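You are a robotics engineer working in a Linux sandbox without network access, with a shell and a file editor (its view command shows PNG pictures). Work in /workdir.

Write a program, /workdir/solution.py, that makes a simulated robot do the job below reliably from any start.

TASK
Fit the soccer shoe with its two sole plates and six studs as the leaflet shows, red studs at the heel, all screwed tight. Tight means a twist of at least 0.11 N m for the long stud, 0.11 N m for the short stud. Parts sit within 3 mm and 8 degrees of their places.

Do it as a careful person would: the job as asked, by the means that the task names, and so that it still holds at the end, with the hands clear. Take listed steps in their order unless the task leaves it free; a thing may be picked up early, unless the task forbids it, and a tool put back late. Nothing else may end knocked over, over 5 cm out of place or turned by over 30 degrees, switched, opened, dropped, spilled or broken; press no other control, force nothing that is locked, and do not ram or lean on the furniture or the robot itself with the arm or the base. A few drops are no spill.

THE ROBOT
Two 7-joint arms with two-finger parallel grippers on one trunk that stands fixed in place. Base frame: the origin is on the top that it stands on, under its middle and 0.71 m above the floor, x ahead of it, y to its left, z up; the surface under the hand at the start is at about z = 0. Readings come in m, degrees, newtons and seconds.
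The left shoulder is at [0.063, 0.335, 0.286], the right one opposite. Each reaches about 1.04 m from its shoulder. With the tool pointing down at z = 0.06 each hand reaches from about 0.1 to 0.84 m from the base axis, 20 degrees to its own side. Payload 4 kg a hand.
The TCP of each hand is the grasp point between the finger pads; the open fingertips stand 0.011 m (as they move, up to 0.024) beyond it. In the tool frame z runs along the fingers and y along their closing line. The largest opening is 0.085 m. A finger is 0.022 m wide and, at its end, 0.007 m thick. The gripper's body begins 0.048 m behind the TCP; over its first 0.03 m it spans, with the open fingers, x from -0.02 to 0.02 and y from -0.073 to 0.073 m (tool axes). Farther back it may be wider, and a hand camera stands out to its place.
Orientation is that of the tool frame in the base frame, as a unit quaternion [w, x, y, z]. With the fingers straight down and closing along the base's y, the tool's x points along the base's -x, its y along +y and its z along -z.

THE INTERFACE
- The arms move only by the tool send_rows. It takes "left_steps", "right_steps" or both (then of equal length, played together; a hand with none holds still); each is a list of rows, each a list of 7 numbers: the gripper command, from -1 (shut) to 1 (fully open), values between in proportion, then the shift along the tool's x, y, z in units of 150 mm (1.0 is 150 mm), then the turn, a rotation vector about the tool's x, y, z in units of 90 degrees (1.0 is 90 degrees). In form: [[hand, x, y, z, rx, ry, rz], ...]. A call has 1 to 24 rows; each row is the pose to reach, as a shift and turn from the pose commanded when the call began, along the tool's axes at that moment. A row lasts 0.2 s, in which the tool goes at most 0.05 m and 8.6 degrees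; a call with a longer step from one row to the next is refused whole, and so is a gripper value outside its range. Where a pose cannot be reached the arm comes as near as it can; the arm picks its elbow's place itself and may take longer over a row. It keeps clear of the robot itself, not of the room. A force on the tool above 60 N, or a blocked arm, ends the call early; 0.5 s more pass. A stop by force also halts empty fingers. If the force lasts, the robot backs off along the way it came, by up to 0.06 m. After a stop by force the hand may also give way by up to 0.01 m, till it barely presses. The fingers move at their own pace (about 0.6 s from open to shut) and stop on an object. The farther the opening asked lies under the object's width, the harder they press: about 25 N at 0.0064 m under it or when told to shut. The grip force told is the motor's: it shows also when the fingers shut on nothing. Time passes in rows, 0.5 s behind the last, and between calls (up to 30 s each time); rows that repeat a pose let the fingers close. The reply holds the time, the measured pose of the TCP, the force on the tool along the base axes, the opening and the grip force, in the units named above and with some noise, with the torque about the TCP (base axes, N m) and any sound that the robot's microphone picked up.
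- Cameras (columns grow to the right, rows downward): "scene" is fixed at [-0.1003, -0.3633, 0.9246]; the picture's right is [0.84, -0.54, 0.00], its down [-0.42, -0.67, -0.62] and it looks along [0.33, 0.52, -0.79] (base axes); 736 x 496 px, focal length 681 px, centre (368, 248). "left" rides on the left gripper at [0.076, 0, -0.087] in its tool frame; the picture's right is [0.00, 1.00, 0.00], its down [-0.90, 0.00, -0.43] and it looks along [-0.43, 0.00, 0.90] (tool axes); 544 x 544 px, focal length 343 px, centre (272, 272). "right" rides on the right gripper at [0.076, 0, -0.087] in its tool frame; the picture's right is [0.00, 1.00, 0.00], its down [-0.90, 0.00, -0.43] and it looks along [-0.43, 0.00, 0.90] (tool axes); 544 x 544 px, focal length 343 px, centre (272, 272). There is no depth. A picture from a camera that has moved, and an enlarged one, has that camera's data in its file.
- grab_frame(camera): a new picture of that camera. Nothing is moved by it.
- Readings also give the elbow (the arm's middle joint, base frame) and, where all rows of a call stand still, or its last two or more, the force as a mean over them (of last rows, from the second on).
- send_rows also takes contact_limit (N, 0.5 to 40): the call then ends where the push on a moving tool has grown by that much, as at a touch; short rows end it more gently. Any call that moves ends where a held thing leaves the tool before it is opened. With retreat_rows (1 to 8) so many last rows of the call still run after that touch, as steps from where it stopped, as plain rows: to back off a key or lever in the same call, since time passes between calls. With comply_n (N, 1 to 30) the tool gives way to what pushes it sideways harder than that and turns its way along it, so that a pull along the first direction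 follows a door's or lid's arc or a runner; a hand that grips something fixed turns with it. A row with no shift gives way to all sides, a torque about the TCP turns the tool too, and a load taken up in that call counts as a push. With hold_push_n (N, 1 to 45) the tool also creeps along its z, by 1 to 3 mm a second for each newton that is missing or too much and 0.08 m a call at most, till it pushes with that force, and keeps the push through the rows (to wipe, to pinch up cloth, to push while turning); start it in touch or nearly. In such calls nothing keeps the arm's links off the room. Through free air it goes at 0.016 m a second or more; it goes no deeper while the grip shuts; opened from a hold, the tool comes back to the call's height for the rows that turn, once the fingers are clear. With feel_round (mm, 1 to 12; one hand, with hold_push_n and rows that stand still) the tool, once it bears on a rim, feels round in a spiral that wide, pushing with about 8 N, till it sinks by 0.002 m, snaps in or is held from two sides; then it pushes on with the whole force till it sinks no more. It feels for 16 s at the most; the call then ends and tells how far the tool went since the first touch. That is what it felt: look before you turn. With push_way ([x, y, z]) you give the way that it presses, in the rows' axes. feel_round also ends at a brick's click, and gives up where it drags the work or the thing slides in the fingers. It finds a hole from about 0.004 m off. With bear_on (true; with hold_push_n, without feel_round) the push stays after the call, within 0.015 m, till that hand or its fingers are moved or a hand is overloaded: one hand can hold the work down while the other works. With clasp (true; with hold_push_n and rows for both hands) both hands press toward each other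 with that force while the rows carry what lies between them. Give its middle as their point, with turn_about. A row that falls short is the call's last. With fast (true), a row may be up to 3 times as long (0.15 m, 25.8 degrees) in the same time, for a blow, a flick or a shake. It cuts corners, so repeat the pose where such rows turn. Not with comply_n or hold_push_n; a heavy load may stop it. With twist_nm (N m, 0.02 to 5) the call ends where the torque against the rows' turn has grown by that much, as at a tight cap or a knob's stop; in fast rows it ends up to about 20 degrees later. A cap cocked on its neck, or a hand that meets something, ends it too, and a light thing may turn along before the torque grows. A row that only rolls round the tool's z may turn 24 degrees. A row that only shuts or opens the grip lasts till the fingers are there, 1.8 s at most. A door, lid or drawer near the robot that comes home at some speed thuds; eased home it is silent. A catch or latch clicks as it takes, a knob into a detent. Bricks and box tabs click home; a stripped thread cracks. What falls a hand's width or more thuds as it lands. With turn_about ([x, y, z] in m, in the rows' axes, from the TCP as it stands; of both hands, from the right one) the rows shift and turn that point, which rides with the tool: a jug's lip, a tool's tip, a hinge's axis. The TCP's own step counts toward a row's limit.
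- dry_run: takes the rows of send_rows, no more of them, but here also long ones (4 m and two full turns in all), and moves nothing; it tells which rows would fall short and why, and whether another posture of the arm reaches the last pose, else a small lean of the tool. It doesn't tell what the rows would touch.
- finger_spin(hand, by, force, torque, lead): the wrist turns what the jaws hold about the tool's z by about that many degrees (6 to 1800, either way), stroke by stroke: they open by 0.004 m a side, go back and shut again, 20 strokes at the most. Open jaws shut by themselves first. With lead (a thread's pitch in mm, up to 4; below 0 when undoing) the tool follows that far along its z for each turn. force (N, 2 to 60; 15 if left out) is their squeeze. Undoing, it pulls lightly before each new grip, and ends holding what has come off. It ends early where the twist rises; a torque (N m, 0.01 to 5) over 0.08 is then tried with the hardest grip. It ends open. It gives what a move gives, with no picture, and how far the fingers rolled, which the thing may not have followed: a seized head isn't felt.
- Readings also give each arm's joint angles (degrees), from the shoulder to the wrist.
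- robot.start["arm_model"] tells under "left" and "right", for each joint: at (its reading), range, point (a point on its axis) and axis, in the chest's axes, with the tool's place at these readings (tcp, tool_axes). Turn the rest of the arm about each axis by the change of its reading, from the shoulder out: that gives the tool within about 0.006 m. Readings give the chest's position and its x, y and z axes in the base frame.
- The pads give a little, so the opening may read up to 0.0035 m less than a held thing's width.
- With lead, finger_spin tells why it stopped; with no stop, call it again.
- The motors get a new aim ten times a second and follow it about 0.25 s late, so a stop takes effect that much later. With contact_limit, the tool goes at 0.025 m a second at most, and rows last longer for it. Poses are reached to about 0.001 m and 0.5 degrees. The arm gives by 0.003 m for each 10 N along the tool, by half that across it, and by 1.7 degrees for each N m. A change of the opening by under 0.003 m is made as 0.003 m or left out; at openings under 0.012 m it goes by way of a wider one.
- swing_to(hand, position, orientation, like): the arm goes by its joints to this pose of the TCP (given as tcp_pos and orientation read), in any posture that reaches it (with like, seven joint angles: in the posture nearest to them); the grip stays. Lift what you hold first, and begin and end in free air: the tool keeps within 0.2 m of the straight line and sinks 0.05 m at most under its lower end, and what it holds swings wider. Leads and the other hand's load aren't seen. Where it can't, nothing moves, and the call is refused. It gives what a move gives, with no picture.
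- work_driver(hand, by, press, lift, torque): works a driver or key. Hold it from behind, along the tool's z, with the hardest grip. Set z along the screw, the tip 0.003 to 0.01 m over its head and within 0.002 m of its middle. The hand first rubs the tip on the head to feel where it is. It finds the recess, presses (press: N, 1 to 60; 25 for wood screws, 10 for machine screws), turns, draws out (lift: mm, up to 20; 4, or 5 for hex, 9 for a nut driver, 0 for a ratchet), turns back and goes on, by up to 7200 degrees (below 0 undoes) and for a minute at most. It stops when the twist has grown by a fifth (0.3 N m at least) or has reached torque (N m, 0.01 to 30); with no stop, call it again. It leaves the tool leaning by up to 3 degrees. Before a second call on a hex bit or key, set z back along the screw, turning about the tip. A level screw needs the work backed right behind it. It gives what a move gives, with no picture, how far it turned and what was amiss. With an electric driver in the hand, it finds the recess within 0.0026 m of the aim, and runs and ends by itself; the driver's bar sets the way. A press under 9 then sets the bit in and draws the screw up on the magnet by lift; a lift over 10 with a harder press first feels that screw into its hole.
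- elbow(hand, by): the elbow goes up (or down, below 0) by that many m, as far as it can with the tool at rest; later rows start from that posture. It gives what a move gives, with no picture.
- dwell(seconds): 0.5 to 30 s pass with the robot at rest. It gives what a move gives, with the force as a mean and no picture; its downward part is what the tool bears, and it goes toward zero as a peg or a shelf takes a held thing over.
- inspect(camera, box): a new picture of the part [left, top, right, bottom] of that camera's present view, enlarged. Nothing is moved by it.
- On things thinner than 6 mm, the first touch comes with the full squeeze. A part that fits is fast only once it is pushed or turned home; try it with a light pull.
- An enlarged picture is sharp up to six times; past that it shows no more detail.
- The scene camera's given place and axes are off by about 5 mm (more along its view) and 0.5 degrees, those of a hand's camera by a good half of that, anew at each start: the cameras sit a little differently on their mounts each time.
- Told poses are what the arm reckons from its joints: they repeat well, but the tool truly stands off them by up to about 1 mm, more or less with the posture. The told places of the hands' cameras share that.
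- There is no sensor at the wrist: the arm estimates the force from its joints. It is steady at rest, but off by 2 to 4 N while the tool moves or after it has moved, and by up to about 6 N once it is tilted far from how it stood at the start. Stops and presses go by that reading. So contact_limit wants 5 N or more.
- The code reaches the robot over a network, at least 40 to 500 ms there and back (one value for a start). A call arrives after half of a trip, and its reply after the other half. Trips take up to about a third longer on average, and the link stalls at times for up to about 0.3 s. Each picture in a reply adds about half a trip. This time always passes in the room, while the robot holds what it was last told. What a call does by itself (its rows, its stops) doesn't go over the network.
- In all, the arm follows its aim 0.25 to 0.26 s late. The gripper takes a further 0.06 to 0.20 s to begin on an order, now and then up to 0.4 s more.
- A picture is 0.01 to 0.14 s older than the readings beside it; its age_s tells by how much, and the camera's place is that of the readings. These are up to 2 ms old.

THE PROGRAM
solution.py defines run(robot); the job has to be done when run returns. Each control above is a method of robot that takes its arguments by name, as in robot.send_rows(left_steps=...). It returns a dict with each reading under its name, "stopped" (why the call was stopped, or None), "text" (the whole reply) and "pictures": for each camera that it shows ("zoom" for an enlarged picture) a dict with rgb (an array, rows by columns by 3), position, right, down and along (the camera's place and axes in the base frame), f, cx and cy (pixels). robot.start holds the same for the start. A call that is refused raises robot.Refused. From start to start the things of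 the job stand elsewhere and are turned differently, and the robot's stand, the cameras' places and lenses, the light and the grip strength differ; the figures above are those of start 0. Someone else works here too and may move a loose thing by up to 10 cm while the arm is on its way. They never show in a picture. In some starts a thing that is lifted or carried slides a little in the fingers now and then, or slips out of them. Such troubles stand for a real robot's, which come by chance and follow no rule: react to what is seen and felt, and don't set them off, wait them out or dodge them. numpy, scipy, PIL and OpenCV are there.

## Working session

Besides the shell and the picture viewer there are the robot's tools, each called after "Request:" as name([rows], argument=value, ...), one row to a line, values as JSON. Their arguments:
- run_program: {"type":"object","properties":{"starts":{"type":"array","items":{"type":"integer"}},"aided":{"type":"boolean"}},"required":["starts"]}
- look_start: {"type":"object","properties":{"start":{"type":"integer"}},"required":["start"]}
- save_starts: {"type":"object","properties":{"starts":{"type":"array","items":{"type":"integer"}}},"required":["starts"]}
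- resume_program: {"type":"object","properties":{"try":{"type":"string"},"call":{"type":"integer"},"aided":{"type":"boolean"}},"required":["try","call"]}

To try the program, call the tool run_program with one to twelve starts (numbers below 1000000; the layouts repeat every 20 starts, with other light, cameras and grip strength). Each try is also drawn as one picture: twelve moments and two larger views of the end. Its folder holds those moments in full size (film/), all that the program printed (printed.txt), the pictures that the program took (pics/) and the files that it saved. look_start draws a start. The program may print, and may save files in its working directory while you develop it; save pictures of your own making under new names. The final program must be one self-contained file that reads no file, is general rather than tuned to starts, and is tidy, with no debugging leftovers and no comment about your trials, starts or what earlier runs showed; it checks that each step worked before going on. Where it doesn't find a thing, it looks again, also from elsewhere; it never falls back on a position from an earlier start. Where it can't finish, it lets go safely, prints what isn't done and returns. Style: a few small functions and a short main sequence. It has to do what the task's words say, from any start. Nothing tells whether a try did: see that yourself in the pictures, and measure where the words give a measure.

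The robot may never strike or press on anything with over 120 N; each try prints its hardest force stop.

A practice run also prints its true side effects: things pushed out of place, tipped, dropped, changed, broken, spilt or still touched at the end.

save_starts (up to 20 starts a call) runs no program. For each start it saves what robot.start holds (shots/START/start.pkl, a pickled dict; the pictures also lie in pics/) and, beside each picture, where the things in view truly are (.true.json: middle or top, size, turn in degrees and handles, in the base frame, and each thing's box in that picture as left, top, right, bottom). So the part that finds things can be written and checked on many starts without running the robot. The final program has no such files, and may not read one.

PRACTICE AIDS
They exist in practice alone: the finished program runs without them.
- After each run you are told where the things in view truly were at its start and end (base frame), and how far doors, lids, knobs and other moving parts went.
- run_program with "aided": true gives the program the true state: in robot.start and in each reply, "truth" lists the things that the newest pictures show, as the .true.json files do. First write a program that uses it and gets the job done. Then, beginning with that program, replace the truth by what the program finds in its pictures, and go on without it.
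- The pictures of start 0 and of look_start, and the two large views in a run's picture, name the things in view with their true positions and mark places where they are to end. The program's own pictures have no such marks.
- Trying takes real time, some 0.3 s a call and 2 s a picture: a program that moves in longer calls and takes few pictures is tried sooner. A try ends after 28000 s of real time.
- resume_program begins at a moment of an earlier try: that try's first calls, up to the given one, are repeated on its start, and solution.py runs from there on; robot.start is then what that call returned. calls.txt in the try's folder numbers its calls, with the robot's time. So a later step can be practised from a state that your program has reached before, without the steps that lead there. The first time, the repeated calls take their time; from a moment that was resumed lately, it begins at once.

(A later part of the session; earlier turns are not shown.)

Request:
run_program(starts=[0,1,2,5,7,8,10,11,12,15,17,19], aided=true)

```text
start 0: the program ran to its end; ended at 1736 s after 380 calls; force stops 0; side effects: none; picture: runs/019_start0/film.png
truly, at the start (base frame, m): heel plate middle [0.353, 0.33, 0.013], turned -14.0 degrees; clamped soccer shoe middle [0.342, 0.1, 0.086], turned -90.0 degrees; forefoot plate middle [0.305, -0.126, 0.013], turned -81.0 degrees; long stud middle [0.194, 0.204, 0.016], turned -115.0 degrees; long stud middle [0.125, -0.017, 0.01], turned 16.0 degrees; short stud middle [0.241, 0.239, 0.013], turned 10.0 degrees; short stud middle [0.179, 0.133, 0.013], turned -53.0 degrees; short stud middle [0.161, 0.063, 0.007], turned 4.0 degrees; short stud middle [0.221, -0.083, 0.013], turned -177.0 degrees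; front short carton flap middle [0.525, -0.171, 0.145], turned to -0.0 degrees (shut 0.0, open 160.0); stud leaflet middle [0.561, 0.347, 0.264], turned -89.0 degrees; left long carton flap middle [0.678, -0.097, 0.15], turned to 0.0 degrees (shut 0.0, open 160.0); cream work board middle [0.302, 0.1, 0.003], turned -90.0 degrees; packing tape middle [0.681, -0.163, 0.147], its own corners [[0.457, -0.138, 0.106], [0.461, -0.21, 0.106], [0.905, -0.189, 0.106], [0.901, -0.117, 0.106]], 90% lying open; Tempo Run packing slip middle [0.693, -0.163, 0.126], its own corners [[0.556, -0.274, 0.126], [0.835, -0.267, 0.127], [0.83, -0.051, 0.127], [0.551, -0.059, 0.126]], 100% lying open; right long carton flap middle [0.684, -0.23, 0.15], turned to 0.0 degrees (shut 0.0, open 160.0)
truly, at the end (base frame, m): heel plate middle [0.342, 0.197, 0.163], turned -91.0 degrees; clamped soccer shoe middle [0.342, 0.099, 0.086], turned -90.0 degrees; forefoot plate middle [0.342, 0.065, 0.163], turned -90.0 degrees; long stud middle [0.323, 0.211, 0.169], turned -48.0 degrees; long stud middle [0.363, 0.211, 0.169], turned 78.0 degrees; short stud middle [0.311, 0.035, 0.167], turned 67.0 degrees; short stud middle [0.373, 0.035, 0.167], turned -1.0 degrees; short stud middle [0.318, 0.095, 0.167], turned 3.0 degrees; short stud middle [0.366, 0.095, 0.167], turned -120.0 degrees; stud leaflet middle [0.561, 0.347, 0.264], turned -89.0 degrees; red t-shirt middle [0.224, 0.779, 0.04], its own corners (two of the hem, then the upper outer ends) [[0.305, 0.734, 0.006], [0.137, 0.709, 0.016], [0.16, 0.766, 0.005], [0.26, 0.779, 0.005]], the middle of its top edge [0.137, 0.839, 0.01], 19% lying open; shoe box lid middle [0.627, 0.337, 0.125], turned to -0.0 degrees (shut 0.0, open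 165.0)
truly, parts that move: front short carton flap turns from 0 (shut) to 160 (open) degrees: -0 at the start, -0 to -0 on the way, -0 at the end; left long carton flap turns from 0 (shut) to 160 (open) degrees: 0 at the start, 0 to 0 on the way, 0 at the end; right long carton flap turns from 0 (shut) to 160 (open) degrees: 0 at the start, 0 to 0 on the way, 0 at the end; shoe box lid turns from 0 (shut) to 165 (open) degrees: -0 at the start, -0 to -0 on the way, -0 at the end
rose to the torque asked for 
#329 stud_gap grey stud ag=0.99 [310.9  35.8 165.7] tilt 1 d=[-0.   0.1  0.7] turn=[-0.3  0.4 -0. ]
#329 ==== [1467.3] fit_stud ['grey stud', 4] True
#331 REFUSED swing_to it found no way there; nothing moved
#332 REFUSED swing_to it found no way there; nothing moved
Setback: the right hand found no way to [0.06 0.13 0.23]
#340 find_stud grey stud ag=0.92 [179.1 133.   11.2] tilt 0 
#340 LOCATED grey stud [178.6 132.8  11.1] tilt 0 ('short stud', [0.179, 0.133, 0.013], 0)
#340 plan grip on the grey stud 98.2 ['right', True] [178.6 132.8  32.1] yaw -60 lean 0
#345 pick grey stud ag=0.93 [178.9 133.   11.1] tilt 0 d=[0.2 0.1 0. ] turn=[ 0. -0.  0.]
#347 [1505.2] pick r p=[179.7 132.8  31.2] F=[-0.3, 1.2, 1.8] w=28.1 q7=43.5  
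#355 check_load grey stud ag=0.95 [373.   35.6 197.4] tilt 0 d=[0.1 0.2 0. ] turn=[-0. -0.  0.]  ev 44/44 held [-0.7  0.2 21.6]
#355 aim_at_post post ag=0.87 [373.   35.4 156.1] tilt 0 d=[ 0.2 -0.4  0. ]
#356 [1521.5] catch_thread r p=[372.1  34.9 196.1] F=[-1.0, 2.0, 2.7] w=17.6 q7=128.4  
#357 [1523.3] catch_thread r p=[372.2  35.5 191.4] F=[0.0, 2.3, 5.7] w=17.6 q7=128.3  
#358 [1529.3] catch_thread r p=[373.6  35.3 190.6] F=[0.4, 4.1, 5.5] w=16.6 q7=-42.3  
#359 [1531.9] catch_thread r p=[373.2  34.8 190.3] F=[0.4, 5.5, 4.5] w=16.6 q7=-98.1  
#360 [1534.0] catch_thread r p=[373.1  34.8 190.5] F=[2.0, 8.6, -7.2] w=16.6 q7=-98.2  
#361 [1535.0] catch_thread r p=[373.   34.8 190.5] F=[2.9, 7.5, -5.3] w=16.6 q7=-98.2  
#365 stud_gap grey stud ag=0.94 [372.8  34.8 170.3] tilt 0 d=[-0.3 -0.6  5.2] turn=[-0.  -0.1  0. ]
#366 [1542.1] tighten r p=[373.3  35.1 187. ] F=[-1.2, 2.5, 1.1] w=28.1 q7=-98.8  
#367 [1601.6] spin [373.3  35.3 186.3] [-0.1, 1.6, 1.8] 800.0 5 None 
#368 [1602.7] tighten r p=[373.3  35.3 187.6] F=[-1.2, 1.3, 1.5] w=25.9 q7=-175.6  
#369 [1674.6] spin [373.  35. 186.] [0.0, 2.3, 2.6] 900.0 6 None 
#370 [1675.8] tighten r p=[372.8  35.1 186.8] F=[0.7, 1.5, 1.6] w=25.9 q7=-175.9  
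#371 [1712.8] spin [372.5  34.8 186.5] [-0.3, 1.7, 1.1] 233.0 4 the twist at the wrist rose to the torque asked for 
#372 [1713.8] tighten r p=[372.8  34.9 187.7] F=[-0.5, 2.3, 1.2] w=25.9 q7=-23.2  
#373 [1725.3] spin [372.7  35.  187.9] [-0.3, 2.3, 1.7] 2.0 2 the twist at the wrist rose to the torque asked for 
#376 stud_gap grey stud ag=0.99 [373.1  35.  165.7] tilt 0 d=[ 0.1 -0.4  0.7] turn=[-0.1  0.2  0. ]
#376 ==== [1727.8] fit_stud ['grey stud', 5] True
#378 ==== [1735.6] <lambda> [] True
The shoe is fitted.

start 1: the program ran to its end; ended at 2374 s after 1115 calls; force stops 0; side effects: none; picture: runs/019_start1/film.png
truly, at the start (base frame, m): heel plate middle [0.382, 0.327, 0.013], turned -170.0 degrees; clamped soccer shoe middle [0.342, 0.1, 0.086], turned -90.0 degrees; forefoot plate middle [0.337, -0.112, 0.013], turned -90.0 degrees; long stud middle [0.16, 0.215, 0.008], turned 96.0 degrees; long stud middle [0.141, 0.038, 0.01], turned 123.0 degrees; short stud middle [0.184, 0.286, 0.013], turned -134.0 degrees; short stud middle [0.17, 0.157, 0.01], turned 98.0 degrees; short stud middle [0.232, 0.07, 0.013], turned -90.0 degrees; short stud middle [0.178, -0.04, 0.013], turned -128.0 degrees; stud leaflet middle [0.59, 0.361, 0.264], turned -94.0 degrees; front short carton flap middle [0.525, -0.171, 0.145], turned to -0.0 degrees (shut 0.0, open 160.0); left long carton flap middle [0.678, -0.097, 0.15], turned to 0.0 degrees (shut 0.0, open 160.0); packing tape middle [0.681, -0.163, 0.147], its own corners [[0.457, -0.138, 0.106], [0.461, -0.21, 0.106], [0.905, -0.189, 0.106], [0.901, -0.117, 0.106]], 90% lying open; Tempo Run packing slip middle [0.693, -0.163, 0.126], its own corners [[0.556, -0.274, 0.126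], [0.835, -0.267, 0.127], [0.83, -0.051, 0.127], [0.551, -0.059, 0.126]], 100% lying open; shoe box lid middle [0.655, 0.346, 0.125], turned to -0.0 degrees (shut 0.0, open 165.0); right long carton flap middle [0.684, -0.23, 0.15], turned to 0.0 degrees (shut 0.0, open 160.0)
truly, at the end (base frame, m): heel plate middle [0.343, 0.198, 0.163], turned -90.0 degrees; clamped soccer shoe middle [0.342, 0.1, 0.086], turned -90.0 degrees; forefoot plate middle [0.342, 0.067, 0.163], turned -89.0 degrees; long stud middle [0.242, 0.34, 0.016], turned -141.0 degrees; long stud middle [0.323, 0.212, 0.169], turned -14.0 degrees; short stud middle [0.184, 0.286, 0.013], turned -134.0 degrees; short stud middle [0.17, 0.158, 0.01], turned 99.0 degrees; short stud middle [0.232, 0.07, 0.013], turned -90.0 degrees; short stud middle [0.178, -0.04, 0.013], turned -128.0 degrees; stud leaflet middle [0.59, 0.361, 0.264], turned -94.0 degrees; red t-shirt middle [0.224, 0.779, 0.04], its own corners (two of the hem, then the upper outer ends) [[0.305, 0.734, 0.006], [0.137, 0.709, 0.016], [0.16, 0.766, 0.005], [0.26, 0.779, 0.005]], the middle of its top edge [0.137, 0.839, 0.01], 19% lying open; shoe box lid middle [0.655, 0.346, 0.125], turned to -0.0 degrees (shut 0.0, open 165.0)
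truly, parts that move: front short carton flap turns from 0 (shut) to 160 (open) degrees: -0 at the start, -0 to -0 on the way, -0 at the end; left long carton flap turns from 0 (shut) to 160 (open) degrees: 0 at the start, 0 to 0 on the way, 0 at the end; shoe box lid turns from 0 (shut) to 165 (open) degrees: -0 at the start, -0 to -0 on the way, -0 at the end; right long carton flap turns from 0 (shut) to 160 (open) degrees: 0 at the start, 0 to 0 on the way, 0 at the end
ud', [0.241, 0.34, 0.016], 0)
#1017 plan grip on the red stud -7.9 ['right', False] [241.6 339.9  33.4] yaw -75 lean -8
#1022 pick red stud ag=1.00 [241.5 339.9  11.1] tilt 0 d=[-0.2  0.3  0. ] turn=[-0.   0.2  0. ]
#1024 [2192.6] pick r p=[241.2 340.1  33.1] F=[0.4, -1.9, -0.1] w=27.6 q7=33.6  
#1026 plan free spot for the red stud 4.7 [] [241.9 340.4  34.1] yaw -90 lean -10
#1031 [2204.3] put_down r p=[241.9 340.4  34. ] F=[0.2, -0.3, 1.5] w=17.6 q7=17.5  
#1043 find_stud red stud ag=0.96 [242.5 339.8  11.2] tilt 0 
#1043 LOCATED red stud [242.3 339.6  11. ] tilt 0 ('long stud', [0.242, 0.34, 0.016], 0)
#1043 plan grip on the red stud -7.9 ['right', False] [242.2 339.9  33.4] yaw -75 lean -8
#1048 pick red stud ag=0.97 [242.2 340.1  11. ] tilt 0 d=[-0.1  0.5  0. ] turn=[0.  0.1 0. ]
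#1050 [2246.9] pick r p=[242.9 341.1  34.1] F=[0.8, 0.1, -1.4] w=27.6 q7=33.2  
#1052 plan free spot for the red stud 4.6 [] [241.9 339.5  33.7] yaw -90 lean -10
#1057 [2259.2] put_down r p=[242.  339.8  33.9] F=[0.4, 0.0, 1.9] w=16.8 q7=17.1  
#1069 find_stud red stud ag=0.98 [242.7 340.5  10.9] tilt 0 
#1069 LOCATED red stud [242.5 340.7  11. ] tilt 0 ('long stud', [0.242, 0.341, 0.016], 0)
#1069 plan grip on the red stud -7.9 ['right', False] [242.4 341.1  33.4] yaw -75 lean -8
#1074 pick red stud ag=0.99 [242.1 340.9  11. ] tilt 0 d=[-0.4  0.2  0. ] turn=[-0.   0.2  0. ]
#1076 [2298.5] pick r p=[241.8 341.1  33.4] F=[0.1, -0.4, 0.1] w=28.0 q7=33.7  
#1078 plan free spot for the red stud 4.6 [] [241.9 339.6  33.5] yaw -90 lean -10
#1083 [2309.6] put_down r p=[242.  340.   33.4] F=[0.5, 0.0, 2.1] w=17.6 q7=17.7  
#1095 find_stud red stud ag=0.96 [242.6 340.5  11.6] tilt 0 
#1095 LOCATED red stud [242.4 340.5  11. ] tilt 0 ('long stud', [0.242, 0.341, 0.016], 0)
#1095 plan grip on the red stud -7.9 ['right', False] [242.3 340.8  33.4] yaw -75 lean -8
#1100 pick red stud ag=1.00 [242. 341.  11.] tilt 0 d=[-0.4  0.5  0. ] turn=[0.  0.1 0. ]
#1102 [2349.2] pick r p=[241.9 342.1  32.5] F=[-0.1, 1.2, 0.1] w=27.6 q7=33.8  
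#1104 plan free spot for the red stud 4.7 [] [241.9 339.4  33.9] yaw -90 lean -10
#1109 [2359.7] put_down r p=[241.8 339.3  34.1] F=[0.3, -0.7, 3.5] w=18.0 q7=18.1  
Setback: the red stud did not come to stand
#1114 ==== [2366.9] fit_stud ['red stud', 1] False
#1115 ==== [2373.6] <lambda> [] True
Not done: screwing a red stud on post 2, screwing a grey stud on post 3, screwing a grey stud on post 4, screwing a grey stud on post 5, screwing a grey stud on post 6

start 2: the program ran to its end; ended at 1882 s after 475 calls; force stops 0; side effects: none; picture: runs/019_start2/film.png
truly, at the start (base frame, m): heel plate middle [0.337, 0.215, 0.013], turned -90.0 degrees; clamped soccer shoe middle [0.342, 0.0, 0.086], turned -90.0 degrees; forefoot plate middle [0.311, -0.222, 0.013], turned 176.0 degrees; long stud middle [0.163, 0.132, 0.01], turned -146.0 degrees; long stud middle [0.156, -0.153, 0.008], turned -77.0 degrees; short stud middle [0.19, 0.189, 0.013], turned -19.0 degrees; short stud middle [0.232, 0.03, 0.013], turned -90.0 degrees; short stud middle [0.183, -0.033, 0.013], turned -156.0 degrees; short stud middle [0.216, -0.089, 0.013], turned 116.0 degrees; stud leaflet middle [0.585, 0.258, 0.264], turned -95.0 degrees; front short carton flap middle [0.525, -0.271, 0.145], turned to -0.0 degrees (shut 0.0, open 160.0); cream work board middle [0.302, 0.0, 0.003], turned -90.0 degrees; shoe box lid middle [0.65, 0.242, 0.125], turned to -0.0 degrees (shut 0.0, open 165.0); left long carton flap middle [0.678, -0.197, 0.15], turned to 0.0 degrees (shut 0.0, open 160.0)
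truly, at the end (base frame, m): heel plate middle [0.342, 0.099, 0.163], turned -90.0 degrees; clamped soccer shoe middle [0.341, 0.001, 0.086], turned -90.0 degrees; forefoot plate middle [0.341, -0.032, 0.163], turned -90.0 degrees; long stud middle [0.321, 0.113, 0.169], turned 174.0 degrees; long stud middle [0.361, 0.113, 0.169], turned 136.0 degrees; short stud middle [0.31, -0.063, 0.167], turned 5.0 degrees; short stud middle [0.372, -0.063, 0.167], turned -95.0 degrees; short stud middle [0.365, -0.003, 0.167], turned 42.0 degrees; short stud middle [0.317, -0.003, 0.167], turned -45.0 degrees; red t-shirt middle [0.224, 0.679, 0.04], its own corners (two of the hem, then the upper outer ends) [[0.305, 0.634, 0.006], [0.137, 0.609, 0.016], [0.16, 0.666, 0.005], [0.26, 0.679, 0.005]], the middle of its top edge [0.137, 0.739, 0.01], 19% lying open; front short carton flap middle [0.525, -0.271, 0.145], turned to -0.0 degrees (shut 0.0, open 160.0); stud leaflet middle [0.585, 0.258, 0.264], turned -95.0 degrees; right long carton flap middle [0.684, -0.33, 0.15], turned to 0.0 degrees (shut 0.0, open 160.0)
truly, parts that move: front short carton flap turns from 0 (shut) to 160 (open) degrees: -0 at the start, -0 to -0 on the way, -0 at the end; shoe box lid turns from 0 (shut) to 165 (open) degrees: -0 at the start, -0 to -0 on the way, -0 at the end; left long carton flap turns from 0 (shut) to 160 (open) degrees: 0 at the start, 0 to 0 on the way, 0 at the end; right long carton flap turns from 0 (shut) to 160 (open) degrees: 0 at the start, 0 to 0 on the way, 0 at the end
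hten r p=[310.  -62.6 187.8] F=[1.5, -1.1, -1.4] w=26.1 q7=-152.9  
#422 [1619.7] spin [310.2 -62.6 187.7] [2.2, 0.4, -1.4] 2.0 2 the twist at the wrist rose to the torque asked for 
#425 stud_gap grey stud ag=0.97 [309.  -62.8 166.5] tilt 0 d=[-0.8  0.1  0.5] turn=[0.1 0.1 0. ]
#425 ==== [1622.0] fit_stud ['grey stud', 4] True
#434 find_stud grey stud ag=0.98 [231.8  30.3  10.8] tilt 0 
#434 LOCATED grey stud [231.6  30.1  11. ] tilt 0 ('short stud', [0.232, 0.03, 0.013], 0)
#434 plan grip on the grey stud 95.8 ['right', True] [231.6  30.1  32.1] yaw -30 lean 0
#439 pick grey stud ag=0.99 [232.1  30.   11. ] tilt 0 d=[ 0.6 -0.1  0. ] turn=[-0.  0. -0.]
#441 [1656.2] pick r p=[233.1  29.9  31.9] F=[1.4, -1.1, -0.1] w=27.5 q7=84.9  
#449 check_load grey stud ag=0.92 [373.1 -63.1 198.6] tilt 0 d=[0.9 0.4 0. ] turn=[-0. -0. -0.]  ev 41/40 held [-1.3  0.5 21.6]
#449 aim_at_post post ag=0.90 [371.5 -62.8 157. ] tilt 0 d=[-0.4  0.4  0. ]
#450 [1668.2] catch_thread r p=[370.2 -63.4 197.6] F=[2.1, -1.7, -1.1] w=17.1 q7=129.5  
#451 [1670.2] catch_thread r p=[369.8 -62.8 190.7] F=[1.5, -2.0, 2.2] w=17.1 q7=127.9  
#452 [1676.0] catch_thread r p=[373.3 -63.6 190. ] F=[-0.4, -5.4, 5.9] w=16.8 q7=-44.2  
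#453 [1678.5] catch_thread r p=[371.7 -64.4 189.8] F=[0.6, -2.4, 2.9] w=16.5 q7=-100.6  
#454 [1680.5] catch_thread r p=[371.7 -64.3 189.9] F=[0.8, -1.4, -12.8] w=16.5 q7=-100.7  
#455 [1681.6] catch_thread r p=[371.8 -64.3 189.8] F=[-1.3, -2.6, -9.3] w=16.5 q7=-100.6  
#459 stud_gap grey stud ag=0.99 [371.5 -63.3 171. ] tilt 0 d=[ 0.  -0.6  5. ] turn=[ 0.1 -0.2 -0. ]
#460 [1688.3] tighten r p=[372.1 -62.  188.6] F=[1.8, 0.0, 0.2] w=28.1 q7=-100.9  
#461 [1750.3] spin [371.5 -63.2 186.9] [1.6, -0.4, -0.7] 810.0 6 None 
#462 [1751.3] tighten r p=[371.7 -62.9 189. ] F=[1.6, -0.8, -1.9] w=26.1 q7=-175.4  
#463 [1824.1] spin [371.7 -63.3 187.1] [1.4, -0.2, -3.0] 900.0 6 None 
#464 [1825.2] tighten r p=[371.7 -62.8 187.7] F=[1.7, 0.1, -2.2] w=26.1 q7=-174.4  
#465 [1860.0] spin [371.8 -63.  187.5] [1.9, -1.5, -2.1] 193.0 4 the twist at the wrist rose to the torque asked for 
#466 [1861.0] tighten r p=[371.8 -62.9 188.7] F=[1.5, 0.0, -2.8] w=26.1 q7=-50.7  
#467 [1872.4] spin [371.7 -62.8 188.5] [1.6, -0.7, -2.1] 2.0 2 the twist at the wrist rose to the torque asked for 
#470 stud_gap grey stud ag=0.97 [372.  -63.6 166.7] tilt 0 d=[ 0.5 -0.8  0.7] turn=[ 0.4  0.1 -0. ]
#470 ==== [1874.6] fit_stud ['grey stud', 5] True
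#472 ==== [1881.7] <lambda> [] True
The shoe is fitted.

start 5: the program ran to its end; ended at 1772 s after 455 calls; force stops 0; side effects: none; picture: runs/019_start5/film.png
truly, at the start (base frame, m): heel plate middle [0.356, 0.236, 0.013], turned -4.0 degrees; clamped soccer shoe middle [0.342, 0.0, 0.086], turned -90.0 degrees; forefoot plate middle [0.337, -0.212, 0.013], turned -90.0 degrees; long stud middle [0.232, 0.09, 0.016], turned -90.0 degrees; long stud middle [0.111, -0.057, 0.01], turned 1.0 degrees; short stud middle [0.198, 0.117, 0.013], turned 150.0 degrees; short stud middle [0.151, 0.077, 0.007], turned 62.0 degrees; short stud middle [0.178, -0.023, 0.013], turned -14.0 degrees; short stud middle [0.16, -0.189, 0.007], turned 37.0 degrees; stud leaflet middle [0.605, 0.257, 0.264], turned -96.0 degrees; cream work board middle [0.302, 0.0, 0.003], turned -90.0 degrees; front short carton flap middle [0.525, -0.271, 0.145], turned to -0.0 degrees (shut 0.0, open 160.0); shoe box lid middle [0.67, 0.24, 0.125], turned to -0.0 degrees (shut 0.0, open 165.0); left long carton flap middle [0.678, -0.197, 0.15], turned to 0.0 degrees (shut 0.0, open 160.0)
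truly, at the end (base frame, m): heel plate middle [0.341, 0.098, 0.163], turned -90.0 degrees; clamped soccer shoe middle [0.341, 0.0, 0.086], turned -90.0 degrees; forefoot plate middle [0.341, -0.034, 0.163], turned -90.0 degrees; long stud middle [0.322, 0.112, 0.169], turned 170.0 degrees; long stud middle [0.362, 0.112, 0.169], turned -145.0 degrees; short stud middle [0.31, -0.064, 0.167], turned -168.0 degrees; short stud middle [0.317, -0.004, 0.167], turned 88.0 degrees; short stud middle [0.372, -0.064, 0.167], turned 2.0 degrees; short stud middle [0.365, -0.004, 0.167], turned -76.0 degrees; red t-shirt middle [0.224, 0.679, 0.04], its own corners (two of the hem, then the upper outer ends) [[0.305, 0.634, 0.006], [0.137, 0.609, 0.016], [0.16, 0.666, 0.005], [0.26, 0.679, 0.005]], the middle of its top edge [0.137, 0.739, 0.01], 19% lying open; stud leaflet middle [0.605, 0.257, 0.264], turned -96.0 degrees
truly, parts that move: front short carton flap turns from 0 (shut) to 160 (open) degrees: -0 at the start, -0 to -0 on the way, -0 at the end; shoe box lid turns from 0 (shut) to 165 (open) degrees: -0 at the start, -0 to -0 on the way, -0 at the end; left long carton flap turns from 0 (shut) to 160 (open) degrees: 0 at the start, 0 to 0 on the way, 0 at the end; right long carton flap turns from 0 (shut) to 160 (open) degrees: 0 at the start, 0 to 0 on the way, 0 at the end
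, 0.8] 2.0 2 the twist at the wrist rose to the torque asked for 
#408 stud_gap grey stud ag=1.00 [310.1 -63.9 165.3] tilt 1 d=[ 0.1 -0.5  0.4] turn=[-0.   0.5  0. ]
#408 ==== [1513.3] fit_stud ['grey stud', 4] True
#417 find_stud grey stud ag=0.91 [176.8 -23.3  11.4] tilt 0 
#417 LOCATED grey stud [176.7 -23.3  11.1] tilt 0 ('short stud', [0.178, -0.023, 0.013], 0)
#417 plan grip on the grey stud 96.7 ['right', True] [176.7 -23.3  32.1] yaw -45 lean 0
#422 pick grey stud ag=0.99 [177.7 -22.9  11.1] tilt 0 d=[1.  0.4 0. ] turn=[ 0. -0.  0.]
#424 [1542.5] pick r p=[177.1 -23.5  32.4] F=[-2.0, -1.5, 0.1] w=27.3 q7=65.4  
#432 check_load grey stud ag=0.87 [371.8 -63.5 195.6] tilt 0 d=[ 0.6  0.1 -0. ] turn=[-0. -0. -0.]  ev 39/35 held [-0.4  0.2 21.4]
#432 aim_at_post post ag=0.88 [371.4 -63.8 155.9] tilt 0 d=[-0.5 -0.3  0. ]
#433 [1553.0] catch_thread r p=[371.  -64.  197.1] F=[-1.1, -1.0, 0.3] w=17.2 q7=129.4  
#434 [1554.8] catch_thread r p=[371.  -63.8 191.4] F=[-3.3, -1.1, 2.4] w=16.5 q7=128.8 stopped in row 6 (right hand): the force on the tool changed by as much as was asked; the commanded pose now l 
#435 [1560.4] catch_thread r p=[372.7 -64.  191. ] F=[-2.0, -0.5, 5.7] w=16.5 q7=-45.8  
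#436 [1562.7] catch_thread r p=[372.1 -64.7 190.4] F=[-2.8, -0.9, 4.6] w=16.5 q7=-100.8  
#437 [1564.7] catch_thread r p=[371.9 -64.7 190.4] F=[0.6, 0.2, -6.9] w=16.5 q7=-101.2  
#438 [1565.5] catch_thread r p=[371.9 -64.7 190.4] F=[0.2, -0.1, -4.7] w=16.5 q7=-101.2  
#442 stud_gap grey stud ag=0.97 [371.7 -64.4 170.1] tilt 0 d=[ 0.2 -0.6  5.2] turn=[-0.1 -0.1  0. ]
#443 [1570.4] tighten r p=[371.1 -64.4 186.7] F=[-3.1, 0.5, 0.6] w=27.9 q7=-100.9  
#444 [1632.6] spin [372.3 -64.1 185.1] [-2.4, -2.4, 0.1] 820.0 6 None 
#445 [1633.4] tighten r p=[372.  -63.9 187.6] F=[-0.9, -0.6, -0.4] w=26.0 q7=-175.7  
#446 [1692.9] spin [372.  -64.1 187.1] [-1.5, -0.4, -2.7] 720.0 5 None 
#447 [1693.7] tighten r p=[372.1 -64.  187.1] F=[-1.2, 0.8, -2.1] w=26.0 q7=-175.8  
#448 [1752.0] spin [371.4 -63.7 185.7] [-2.7, -0.2, -0.6] 373.0 6 the twist at the wrist rose to the torque asked for 
#449 [1752.8] tighten r p=[371.2 -63.7 186.8] F=[-3.9, -0.1, 0.2] w=26.0 q7=-42.4  
#450 [1763.7] spin [370.9 -63.7 186.7] [-3.8, 0.4, -0.2] 1.0 2 the twist at the wrist rose to the torque asked for 
#453 stud_gap grey stud ag=0.98 [371.8 -64.  165.4] tilt 0 d=[ 0.3 -0.2  0.5] turn=[0.4 0.1 0. ]
#453 ==== [1765.5] fit_stud ['grey stud', 5] True
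#455 ==== [1772.1] <lambda> [] True
The shoe is fitted.

start 7: the program ran to its end; ended at 455 s after 198 calls; force stops 0; side effects: none; picture: runs/019_start7/film.png
truly, at the start (base frame, m): heel plate middle [0.337, 0.315, 0.013], turned -90.0 degrees; clamped soccer shoe middle [0.323, 0.1, 0.086], turned -94.0 degrees; forefoot plate middle [0.337, -0.112, 0.013], turned -90.0 degrees; long stud middle [0.161, 0.231, 0.01], turned 174.0 degrees; short stud middle [0.186, 0.278, 0.013], turned -150.0 degrees; short stud middle [0.185, 0.173, 0.013], turned -43.0 degrees; short stud middle [0.128, 0.007, 0.007], turned -86.0 degrees; short stud middle [0.159, -0.073, 0.007], turned 96.0 degrees; front short carton flap middle [0.525, -0.171, 0.145], turned to -0.0 degrees (shut 0.0, open 160.0); left long carton flap middle [0.678, -0.097, 0.15], turned to 0.0 degrees (shut 0.0, open 160.0); stud leaflet middle [0.559, 0.351, 0.264], turned -90.0 degrees; packing tape middle [0.681, -0.163, 0.147], its own corners [[0.457, -0.138, 0.106], [0.461, -0.21, 0.106], [0.905, -0.189, 0.106], [0.901, -0.117, 0.106]], 90% lying open; Tempo Run packing slip middle [0.693, -0.163, 0.126], its own corners [[0.556, -0.274, 0.126], [0.835, -0.267, 0.127], [0.83, -0.051, 0.127], [0.551, -0.059, 0.126]], 100% lying open; right long carton flap middle [0.684, -0.23, 0.15], turned to 0.0 degrees (shut 0.0, open 160.0); shipping carton middle [0.681, -0.163, 0.074], turned -87.0 degrees
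truly, at the end (base frame, m): heel plate middle [0.329, 0.198, 0.163], turned -94.0 degrees; clamped soccer shoe middle [0.323, 0.1, 0.086], turned -94.0 degrees; forefoot plate middle [0.321, 0.066, 0.163], turned -94.0 degrees; long stud middle [0.161, 0.231, 0.01], turned 174.0 degrees; long stud middle [0.088, 0.031, 0.01], turned 69.0 degrees; short stud middle [0.186, 0.278, 0.013], turned -150.0 degrees; short stud middle [0.185, 0.173, 0.013], turned -43.0 degrees; short stud middle [0.128, 0.007, 0.007], turned -86.0 degrees; short stud middle [0.159, -0.073, 0.007], turned 96.0 degrees; stud leaflet middle [0.559, 0.351, 0.264], turned -90.0 degrees; red t-shirt middle [0.224, 0.779, 0.04], its own corners (two of the hem, then the upper outer ends) [[0.305, 0.734, 0.006], [0.137, 0.709, 0.016], [0.16, 0.766, 0.005], [0.26, 0.779, 0.005]], the middle of its top edge [0.137, 0.839, 0.01], 19% lying open; shoe box lid middle [0.625, 0.34, 0.125], turned to -0.0 degrees (shut 0.0, open 165.0)
truly, parts that move: front short carton flap turns from 0 (shut) to 160 (open) degrees: -0 at the start, -0 to -0 on the way, -0 at the end; left long carton flap turns from 0 (shut) to 160 (open) degrees: 0 at the start, 0 to 0 on the way, 0 at the end; right long carton flap turns from 0 (shut) to 160 (open) degrees: 0 at the start, 0 to 0 on the way, 0 at the end; shoe box lid turns from 0 (shut) to 165 (open) degrees: -0 at the start, -0 to -0 on the way, -0 at the end
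 ==== [209.2] fit_plate ['forefoot plate'] True
#115 find_stud red stud ag=0.98 [86.5 30.1  5.4] tilt 0 
#115 LOCATED red stud [86.9 29.7  5. ] tilt 0 ('long stud', [0.088, 0.031, 0.01], 0)
#115 plan grip on the red stud -11.2 ['left', False] [86.7 29.5 27.4] yaw 45 lean -8
#120 pick red stud ag=0.19 [87.8 33.1  5. ] tilt 0 d=[0.9 3.3 0. ] turn=[-0.  0. -0.]
Setback: the red stud is no longer where it was
#130 find_stud red stud ag=0.97 [86.3 30.4  5.5] tilt 0 
#130 LOCATED red stud [87.1 29.8  5. ] tilt 0 ('long stud', [0.088, 0.031, 0.01], 0)
#130 plan grip on the red stud -11.2 ['left', False] [86.9 29.5 27.4] yaw 45 lean -8
#135 pick red stud ag=0.26 [86.3 32.5  5. ] tilt 0 d=[-0.8  2.8  0. ] turn=[ 0.  0. -0.]
Setback: the red stud is no longer where it was
#145 find_stud red stud ag=0.98 [86.5 30.3  5.6] tilt 0 
#145 LOCATED red stud [87.1 29.6  5. ] tilt 0 ('long stud', [0.088, 0.031, 0.01], 0)
#145 plan grip on the red stud -11.2 ['left', False] [86.9 29.4 27.4] yaw 45 lean -8
#150 pick red stud ag=0.26 [84.5 25.6  5. ] tilt 0 d=[-2.6 -4.1  0. ] turn=[ 0.  0. -0.]
Setback: the red stud is no longer where it was
#160 find_stud red stud ag=0.97 [86.7 30.   5.7] tilt 0 
#160 LOCATED red stud [87.1 29.8  5. ] tilt 0 ('long stud', [0.088, 0.031, 0.01], 0)
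#160 plan grip on the red stud -11.2 ['left', False] [86.8 29.6 27.4] yaw 45 lean -8
#165 pick red stud ag=0.11 [87.4 29.9  5. ] tilt 0 d=[0.3 0.1 0. ] turn=[0. 0. 0.]
Setback: the red stud is no longer where it was
#175 find_stud red stud ag=0.98 [86.7 30.3  5.8] tilt 0 
#175 LOCATED red stud [87.1 29.7  5. ] tilt 0 ('long stud', [0.088, 0.031, 0.01], 0)
#175 plan grip on the red stud -11.2 ['left', False] [86.8 29.5 27.4] yaw 45 lean -8
#180 pick red stud ag=0.23 [91.  32.9  5. ] tilt 0 d=[3.9 3.2 0. ] turn=[ 0. -0. -0.]
Setback: the red stud is no longer where it was
#190 find_stud red stud ag=0.98 [86.4 30.4  5.6] tilt 0 
#190 LOCATED red stud [87.  29.8  5. ] tilt 0 ('long stud', [0.088, 0.031, 0.01], 0)
#190 plan grip on the red stud -11.2 ['left', False] [86.7 29.5 27.4] yaw 45 lean -8
#195 pick red stud ag=0.26 [91.  33.6  5. ] tilt 0 d=[4.  3.8 0. ] turn=[-0.  0.  0.]
Setback: the red stud is no longer where it was
#197 ==== [448.2] fit_stud ['red stud', 0] False
#198 ==== [454.4] <lambda> [] True
Not done: screwing a red stud on post 1, screwing a red stud on post 2, screwing a grey stud on post 3, screwing a grey stud on post 4, screwing a grey stud on post 5, screwing a grey stud on post 6

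start 8: the program ran to its end; ended at 337 s after 159 calls; force stops 0; side effects: none; picture: runs/019_start8/film.png
truly, at the start (base frame, m): heel plate middle [0.382, 0.232, 0.013], turned 110.0 degrees; clamped soccer shoe middle [0.342, 0.0, 0.086], turned -90.0 degrees; forefoot plate middle [0.337, -0.212, 0.013], turned -90.0 degrees; long stud middle [0.247, 0.077, 0.016], turned 76.0 degrees; long stud middle [0.154, -0.017, 0.008], turned 85.0 degrees; short stud middle [0.21, 0.142, 0.013], turned -78.0 degrees; short stud middle [0.195, 0.02, 0.013], turned 124.0 degrees; short stud middle [0.23, -0.067, 0.013], turned 22.0 degrees; short stud middle [0.202, -0.182, 0.013], turned 140.0 degrees; front short carton flap middle [0.525, -0.271, 0.145], turned to -0.0 degrees (shut 0.0, open 160.0); stud leaflet middle [0.591, 0.247, 0.264], turned -90.0 degrees; left long carton flap middle [0.678, -0.197, 0.15], turned to 0.0 degrees (shut 0.0, open 160.0); packing tape middle [0.681, -0.263, 0.147], its own corners [[0.457, -0.238, 0.106], [0.461, -0.31, 0.106], [0.905, -0.289, 0.106], [0.901, -0.217, 0.106]], 90% lying open; right long carton flap middle [0.684, -0.33, 0.15], turned to 0.0 degrees (shut 0.0, open 160.0); Tempo Run packing slip middle [0.693, -0.263, 0.126], its own corners [[0.556, -0.374, 0.126], [0.835, -0.367, 0.127], [0.83, -0.151, 0.127], [0.551, -0.159, 0.126]], 100% lying open; shipping carton middle [0.681, -0.263, 0.074], turned -87.0 degrees
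truly, at the end (base frame, m): heel plate middle [0.342, 0.084, 0.168], turned -90.0 degrees; clamped soccer shoe middle [0.342, 0.0, 0.086], turned -90.0 degrees; forefoot plate middle [0.337, -0.212, 0.013], turned -90.0 degrees; long stud middle [0.247, 0.077, 0.016], turned 76.0 degrees; long stud middle [0.154, -0.017, 0.008], turned 85.0 degrees; short stud middle [0.21, 0.142, 0.013], turned -78.0 degrees; short stud middle [0.195, 0.02, 0.013], turned 124.0 degrees; short stud middle [0.23, -0.067, 0.013], turned 22.0 degrees; short stud middle [0.202, -0.182, 0.013], turned 140.0 degrees; red t-shirt middle [0.224, 0.679, 0.04], its own corners (two of the hem, then the upper outer ends) [[0.305, 0.634, 0.006], [0.137, 0.609, 0.016], [0.16, 0.666, 0.005], [0.26, 0.679, 0.005]], the middle of its top edge [0.137, 0.739, 0.01], 19% lying open; stud leaflet middle [0.591, 0.247, 0.264], turned -90.0 degrees
truly, parts that move: front short carton flap turns from 0 (shut) to 160 (open) degrees: -0 at the start, -0 to -0 on the way, -0 at the end; left long carton flap turns from 0 (shut) to 160 (open) degrees: 0 at the start, 0 to 0 on the way, 0 at the end; right long carton flap turns from 0 (shut) to 160 (open) degrees: 0 at the start, 0 to 0 on the way, 0 at the end; shoe box lid turns from 0 (shut) to 165 (open) degrees: -0 at the start, -0 to -0 on the way, -0 at the end
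#3 ==== [5.1] locate_shoe [] True
#15 ==== [29.4] calibrate ['left'] True
#28 ==== [61.2] calibrate ['right'] True
#33 survey [0.2  0.18 0.01] [('r', 1.3, 159, -12), ('g', 1.1, 209, 146), ('g', 1.4, 195, 22), ('r', 1.8, 249, 78), ('g', 0.3, 383, 262), ('g', 0.6, 367, 256), ('g', 0.3, 366, 212)]
#38 survey [ 0.2  -0.18  0.01] [('g', 1.1, 209, 146), ('g', 1.4, 195, 22), ('r', 1.8, 249, 78), ('g', 0.3, 383, 262), ('g', 0.6, 367, 256), ('g', 0.3, 366, 212), ('g', 0.7, 186, -223), ('r', 1.7, 156, -19), ('g', 0.9, 339, -204), ('g', 0.3, 371, -244), ('g', 0.3, 306, -245), ('g', 1.7, 228, -66), ('g', 0.8, 204, -179)]
#38 ==== [71.6] locate_board [] True
#48 locate_plate heel plate ag=1.00 [381.9 233.2   5.4] tilt 0 
#48 LOCATED heel plate [381.5 232.    6. ] tilt 0 ('heel plate', [0.382, 0.232, 0.013], 0)
#48 plan grip on the heel plate 8.3 ['left', np.float64(0.014)] [373.3 254.5  36.2] yaw 20 lean 0
#53 pick heel plate ag=0.89 [381.8 232.1   6. ] tilt 0 d=[0.3 0.1 0. ] turn=[0.1 0.  0. ]
#55 [114.4] pick l p=[373.4 254.7  35.4] F=[0.3, 1.4, 1.6] w=24.1 q7=144.7  
#61 [130.1] travel l p=[341.1  74.5 231.7] F=[-0.6, 1.8, 1.0] w=0.0 q7=-42.3 stopped in row 1 (left hand): the held thing left the tool; the commanded pose is now the measured one 
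Setback: the heel plate slipped out of the fingers
Setback: the heel plate was not found
Setback: the heel plate was not found
Setback: the heel plate was not found
Setback: the heel plate was not found
Setback: the heel plate was not found
#158 ==== [331.0] fit_plate ['heel plate'] False
#159 ==== [337.2] <lambda> [] True
Not done: fitting the heel plate, fitting the forefoot plate, screwing a red stud on post 1, screwing a red stud on post 2, screwing a grey stud on post 3, screwing a grey stud on post 4, screwing a grey stud on post 5, screwing a grey stud on post 6

start 10: the program ran to its end; ended at 1788 s after 463 calls; force stops 0; side effects: none; picture: runs/019_start10/film.png
truly, at the start (base frame, m): heel plate middle [0.341, 0.315, 0.013], turned -90.0 degrees; clamped soccer shoe middle [0.345, 0.1, 0.086], turned -90.0 degrees; forefoot plate middle [0.338, -0.112, 0.013], turned -90.0 degrees; long stud middle [0.162, 0.16, 0.008], turned 73.0 degrees; long stud middle [0.161, 0.085, 0.01], turned -77.0 degrees; short stud middle [0.16, 0.234, 0.007], turned 4.0 degrees; short stud middle [0.235, 0.131, 0.013], turned -90.0 degrees; short stud middle [0.2, 0.101, 0.013], turned 65.0 degrees; short stud middle [0.137, -0.04, 0.007], turned -38.0 degrees; stud leaflet middle [0.57, 0.344, 0.264], turned -91.0 degrees; front short carton flap middle [0.525, -0.171, 0.145], turned to -0.0 degrees (shut 0.0, open 160.0); left long carton flap middle [0.678, -0.097, 0.15], turned to 0.0 degrees (shut 0.0, open 160.0); cream work board middle [0.305, 0.1, 0.003], turned -90.0 degrees
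truly, at the end (base frame, m): heel plate middle [0.345, 0.199, 0.163], turned -91.0 degrees; clamped soccer shoe middle [0.344, 0.1, 0.086], turned -91.0 degrees; forefoot plate middle [0.344, 0.066, 0.163], turned -90.0 degrees; long stud middle [0.365, 0.212, 0.169], turned -159.0 degrees; long stud middle [0.325, 0.213, 0.169], turned 117.0 degrees; short stud middle [0.368, 0.096, 0.167], turned 175.0 degrees; short stud middle [0.375, 0.036, 0.167], turned -80.0 degrees; short stud middle [0.313, 0.037, 0.167], turned -161.0 degrees; short stud middle [0.32, 0.097, 0.167], turned 22.0 degrees; stud leaflet middle [0.57, 0.344, 0.264], turned -91.0 degrees; shoe box lid middle [0.636, 0.332, 0.125], turned to -0.0 degrees (shut 0.0, open 165.0)
truly, parts that move: front short carton flap turns from 0 (shut) to 160 (open) degrees: -0 at the start, -0 to -0 on the way, -0 at the end; left long carton flap turns from 0 (shut) to 160 (open) degrees: 0 at the start, 0 to 0 on the way, 0 at the end; shoe box lid turns from 0 (shut) to 165 (open) degrees: -0 at the start, -0 to -0 on the way, -0 at the end; right long carton flap turns from 0 (shut) to 160 (open) degrees: 0 at the start, 0 to 0 on the way, 0 at the end
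0.5, 0.7, -1.3] 2.0 2 the twist at the wrist rose to the torque asked for 
#409 stud_gap grey stud ag=0.93 [313.6  37.3 165. ] tilt 0 d=[0.9 0.8 0.5] turn=[-0.1  0.4  0. ]
#409 ==== [1543.4] fit_stud ['grey stud', 4] True
#418 find_stud grey stud ag=0.94 [234.7 132.   10.8] tilt 0 
#418 LOCATED grey stud [234.5 131.8  11. ] tilt 0 ('short stud', [0.235, 0.131, 0.013], 0)
#418 plan grip on the grey stud 96.2 ['right', True] [234.5 131.8  32.1] yaw -30 lean 0
#423 pick grey stud ag=0.99 [234.2 131.2  11. ] tilt 0 d=[-0.3 -0.6  0. ] turn=[ 0.1 -0.  -0. ]
#425 [1571.9] pick r p=[234.5 131.6  31.7] F=[-0.8, -2.5, -1.0] w=27.6 q7=79.6  
#433 check_load grey stud ag=0.82 [375.1  35.6 195.4] tilt 0 d=[ 0.5 -0.7 -0. ] turn=[-0.  0.  0.]  ev 35/34 held [-0.5 -0.7 21.7]
#433 aim_at_post post ag=0.90 [374.8  36.1 155.4] tilt 0 d=[ 0.1 -0.1  0. ]
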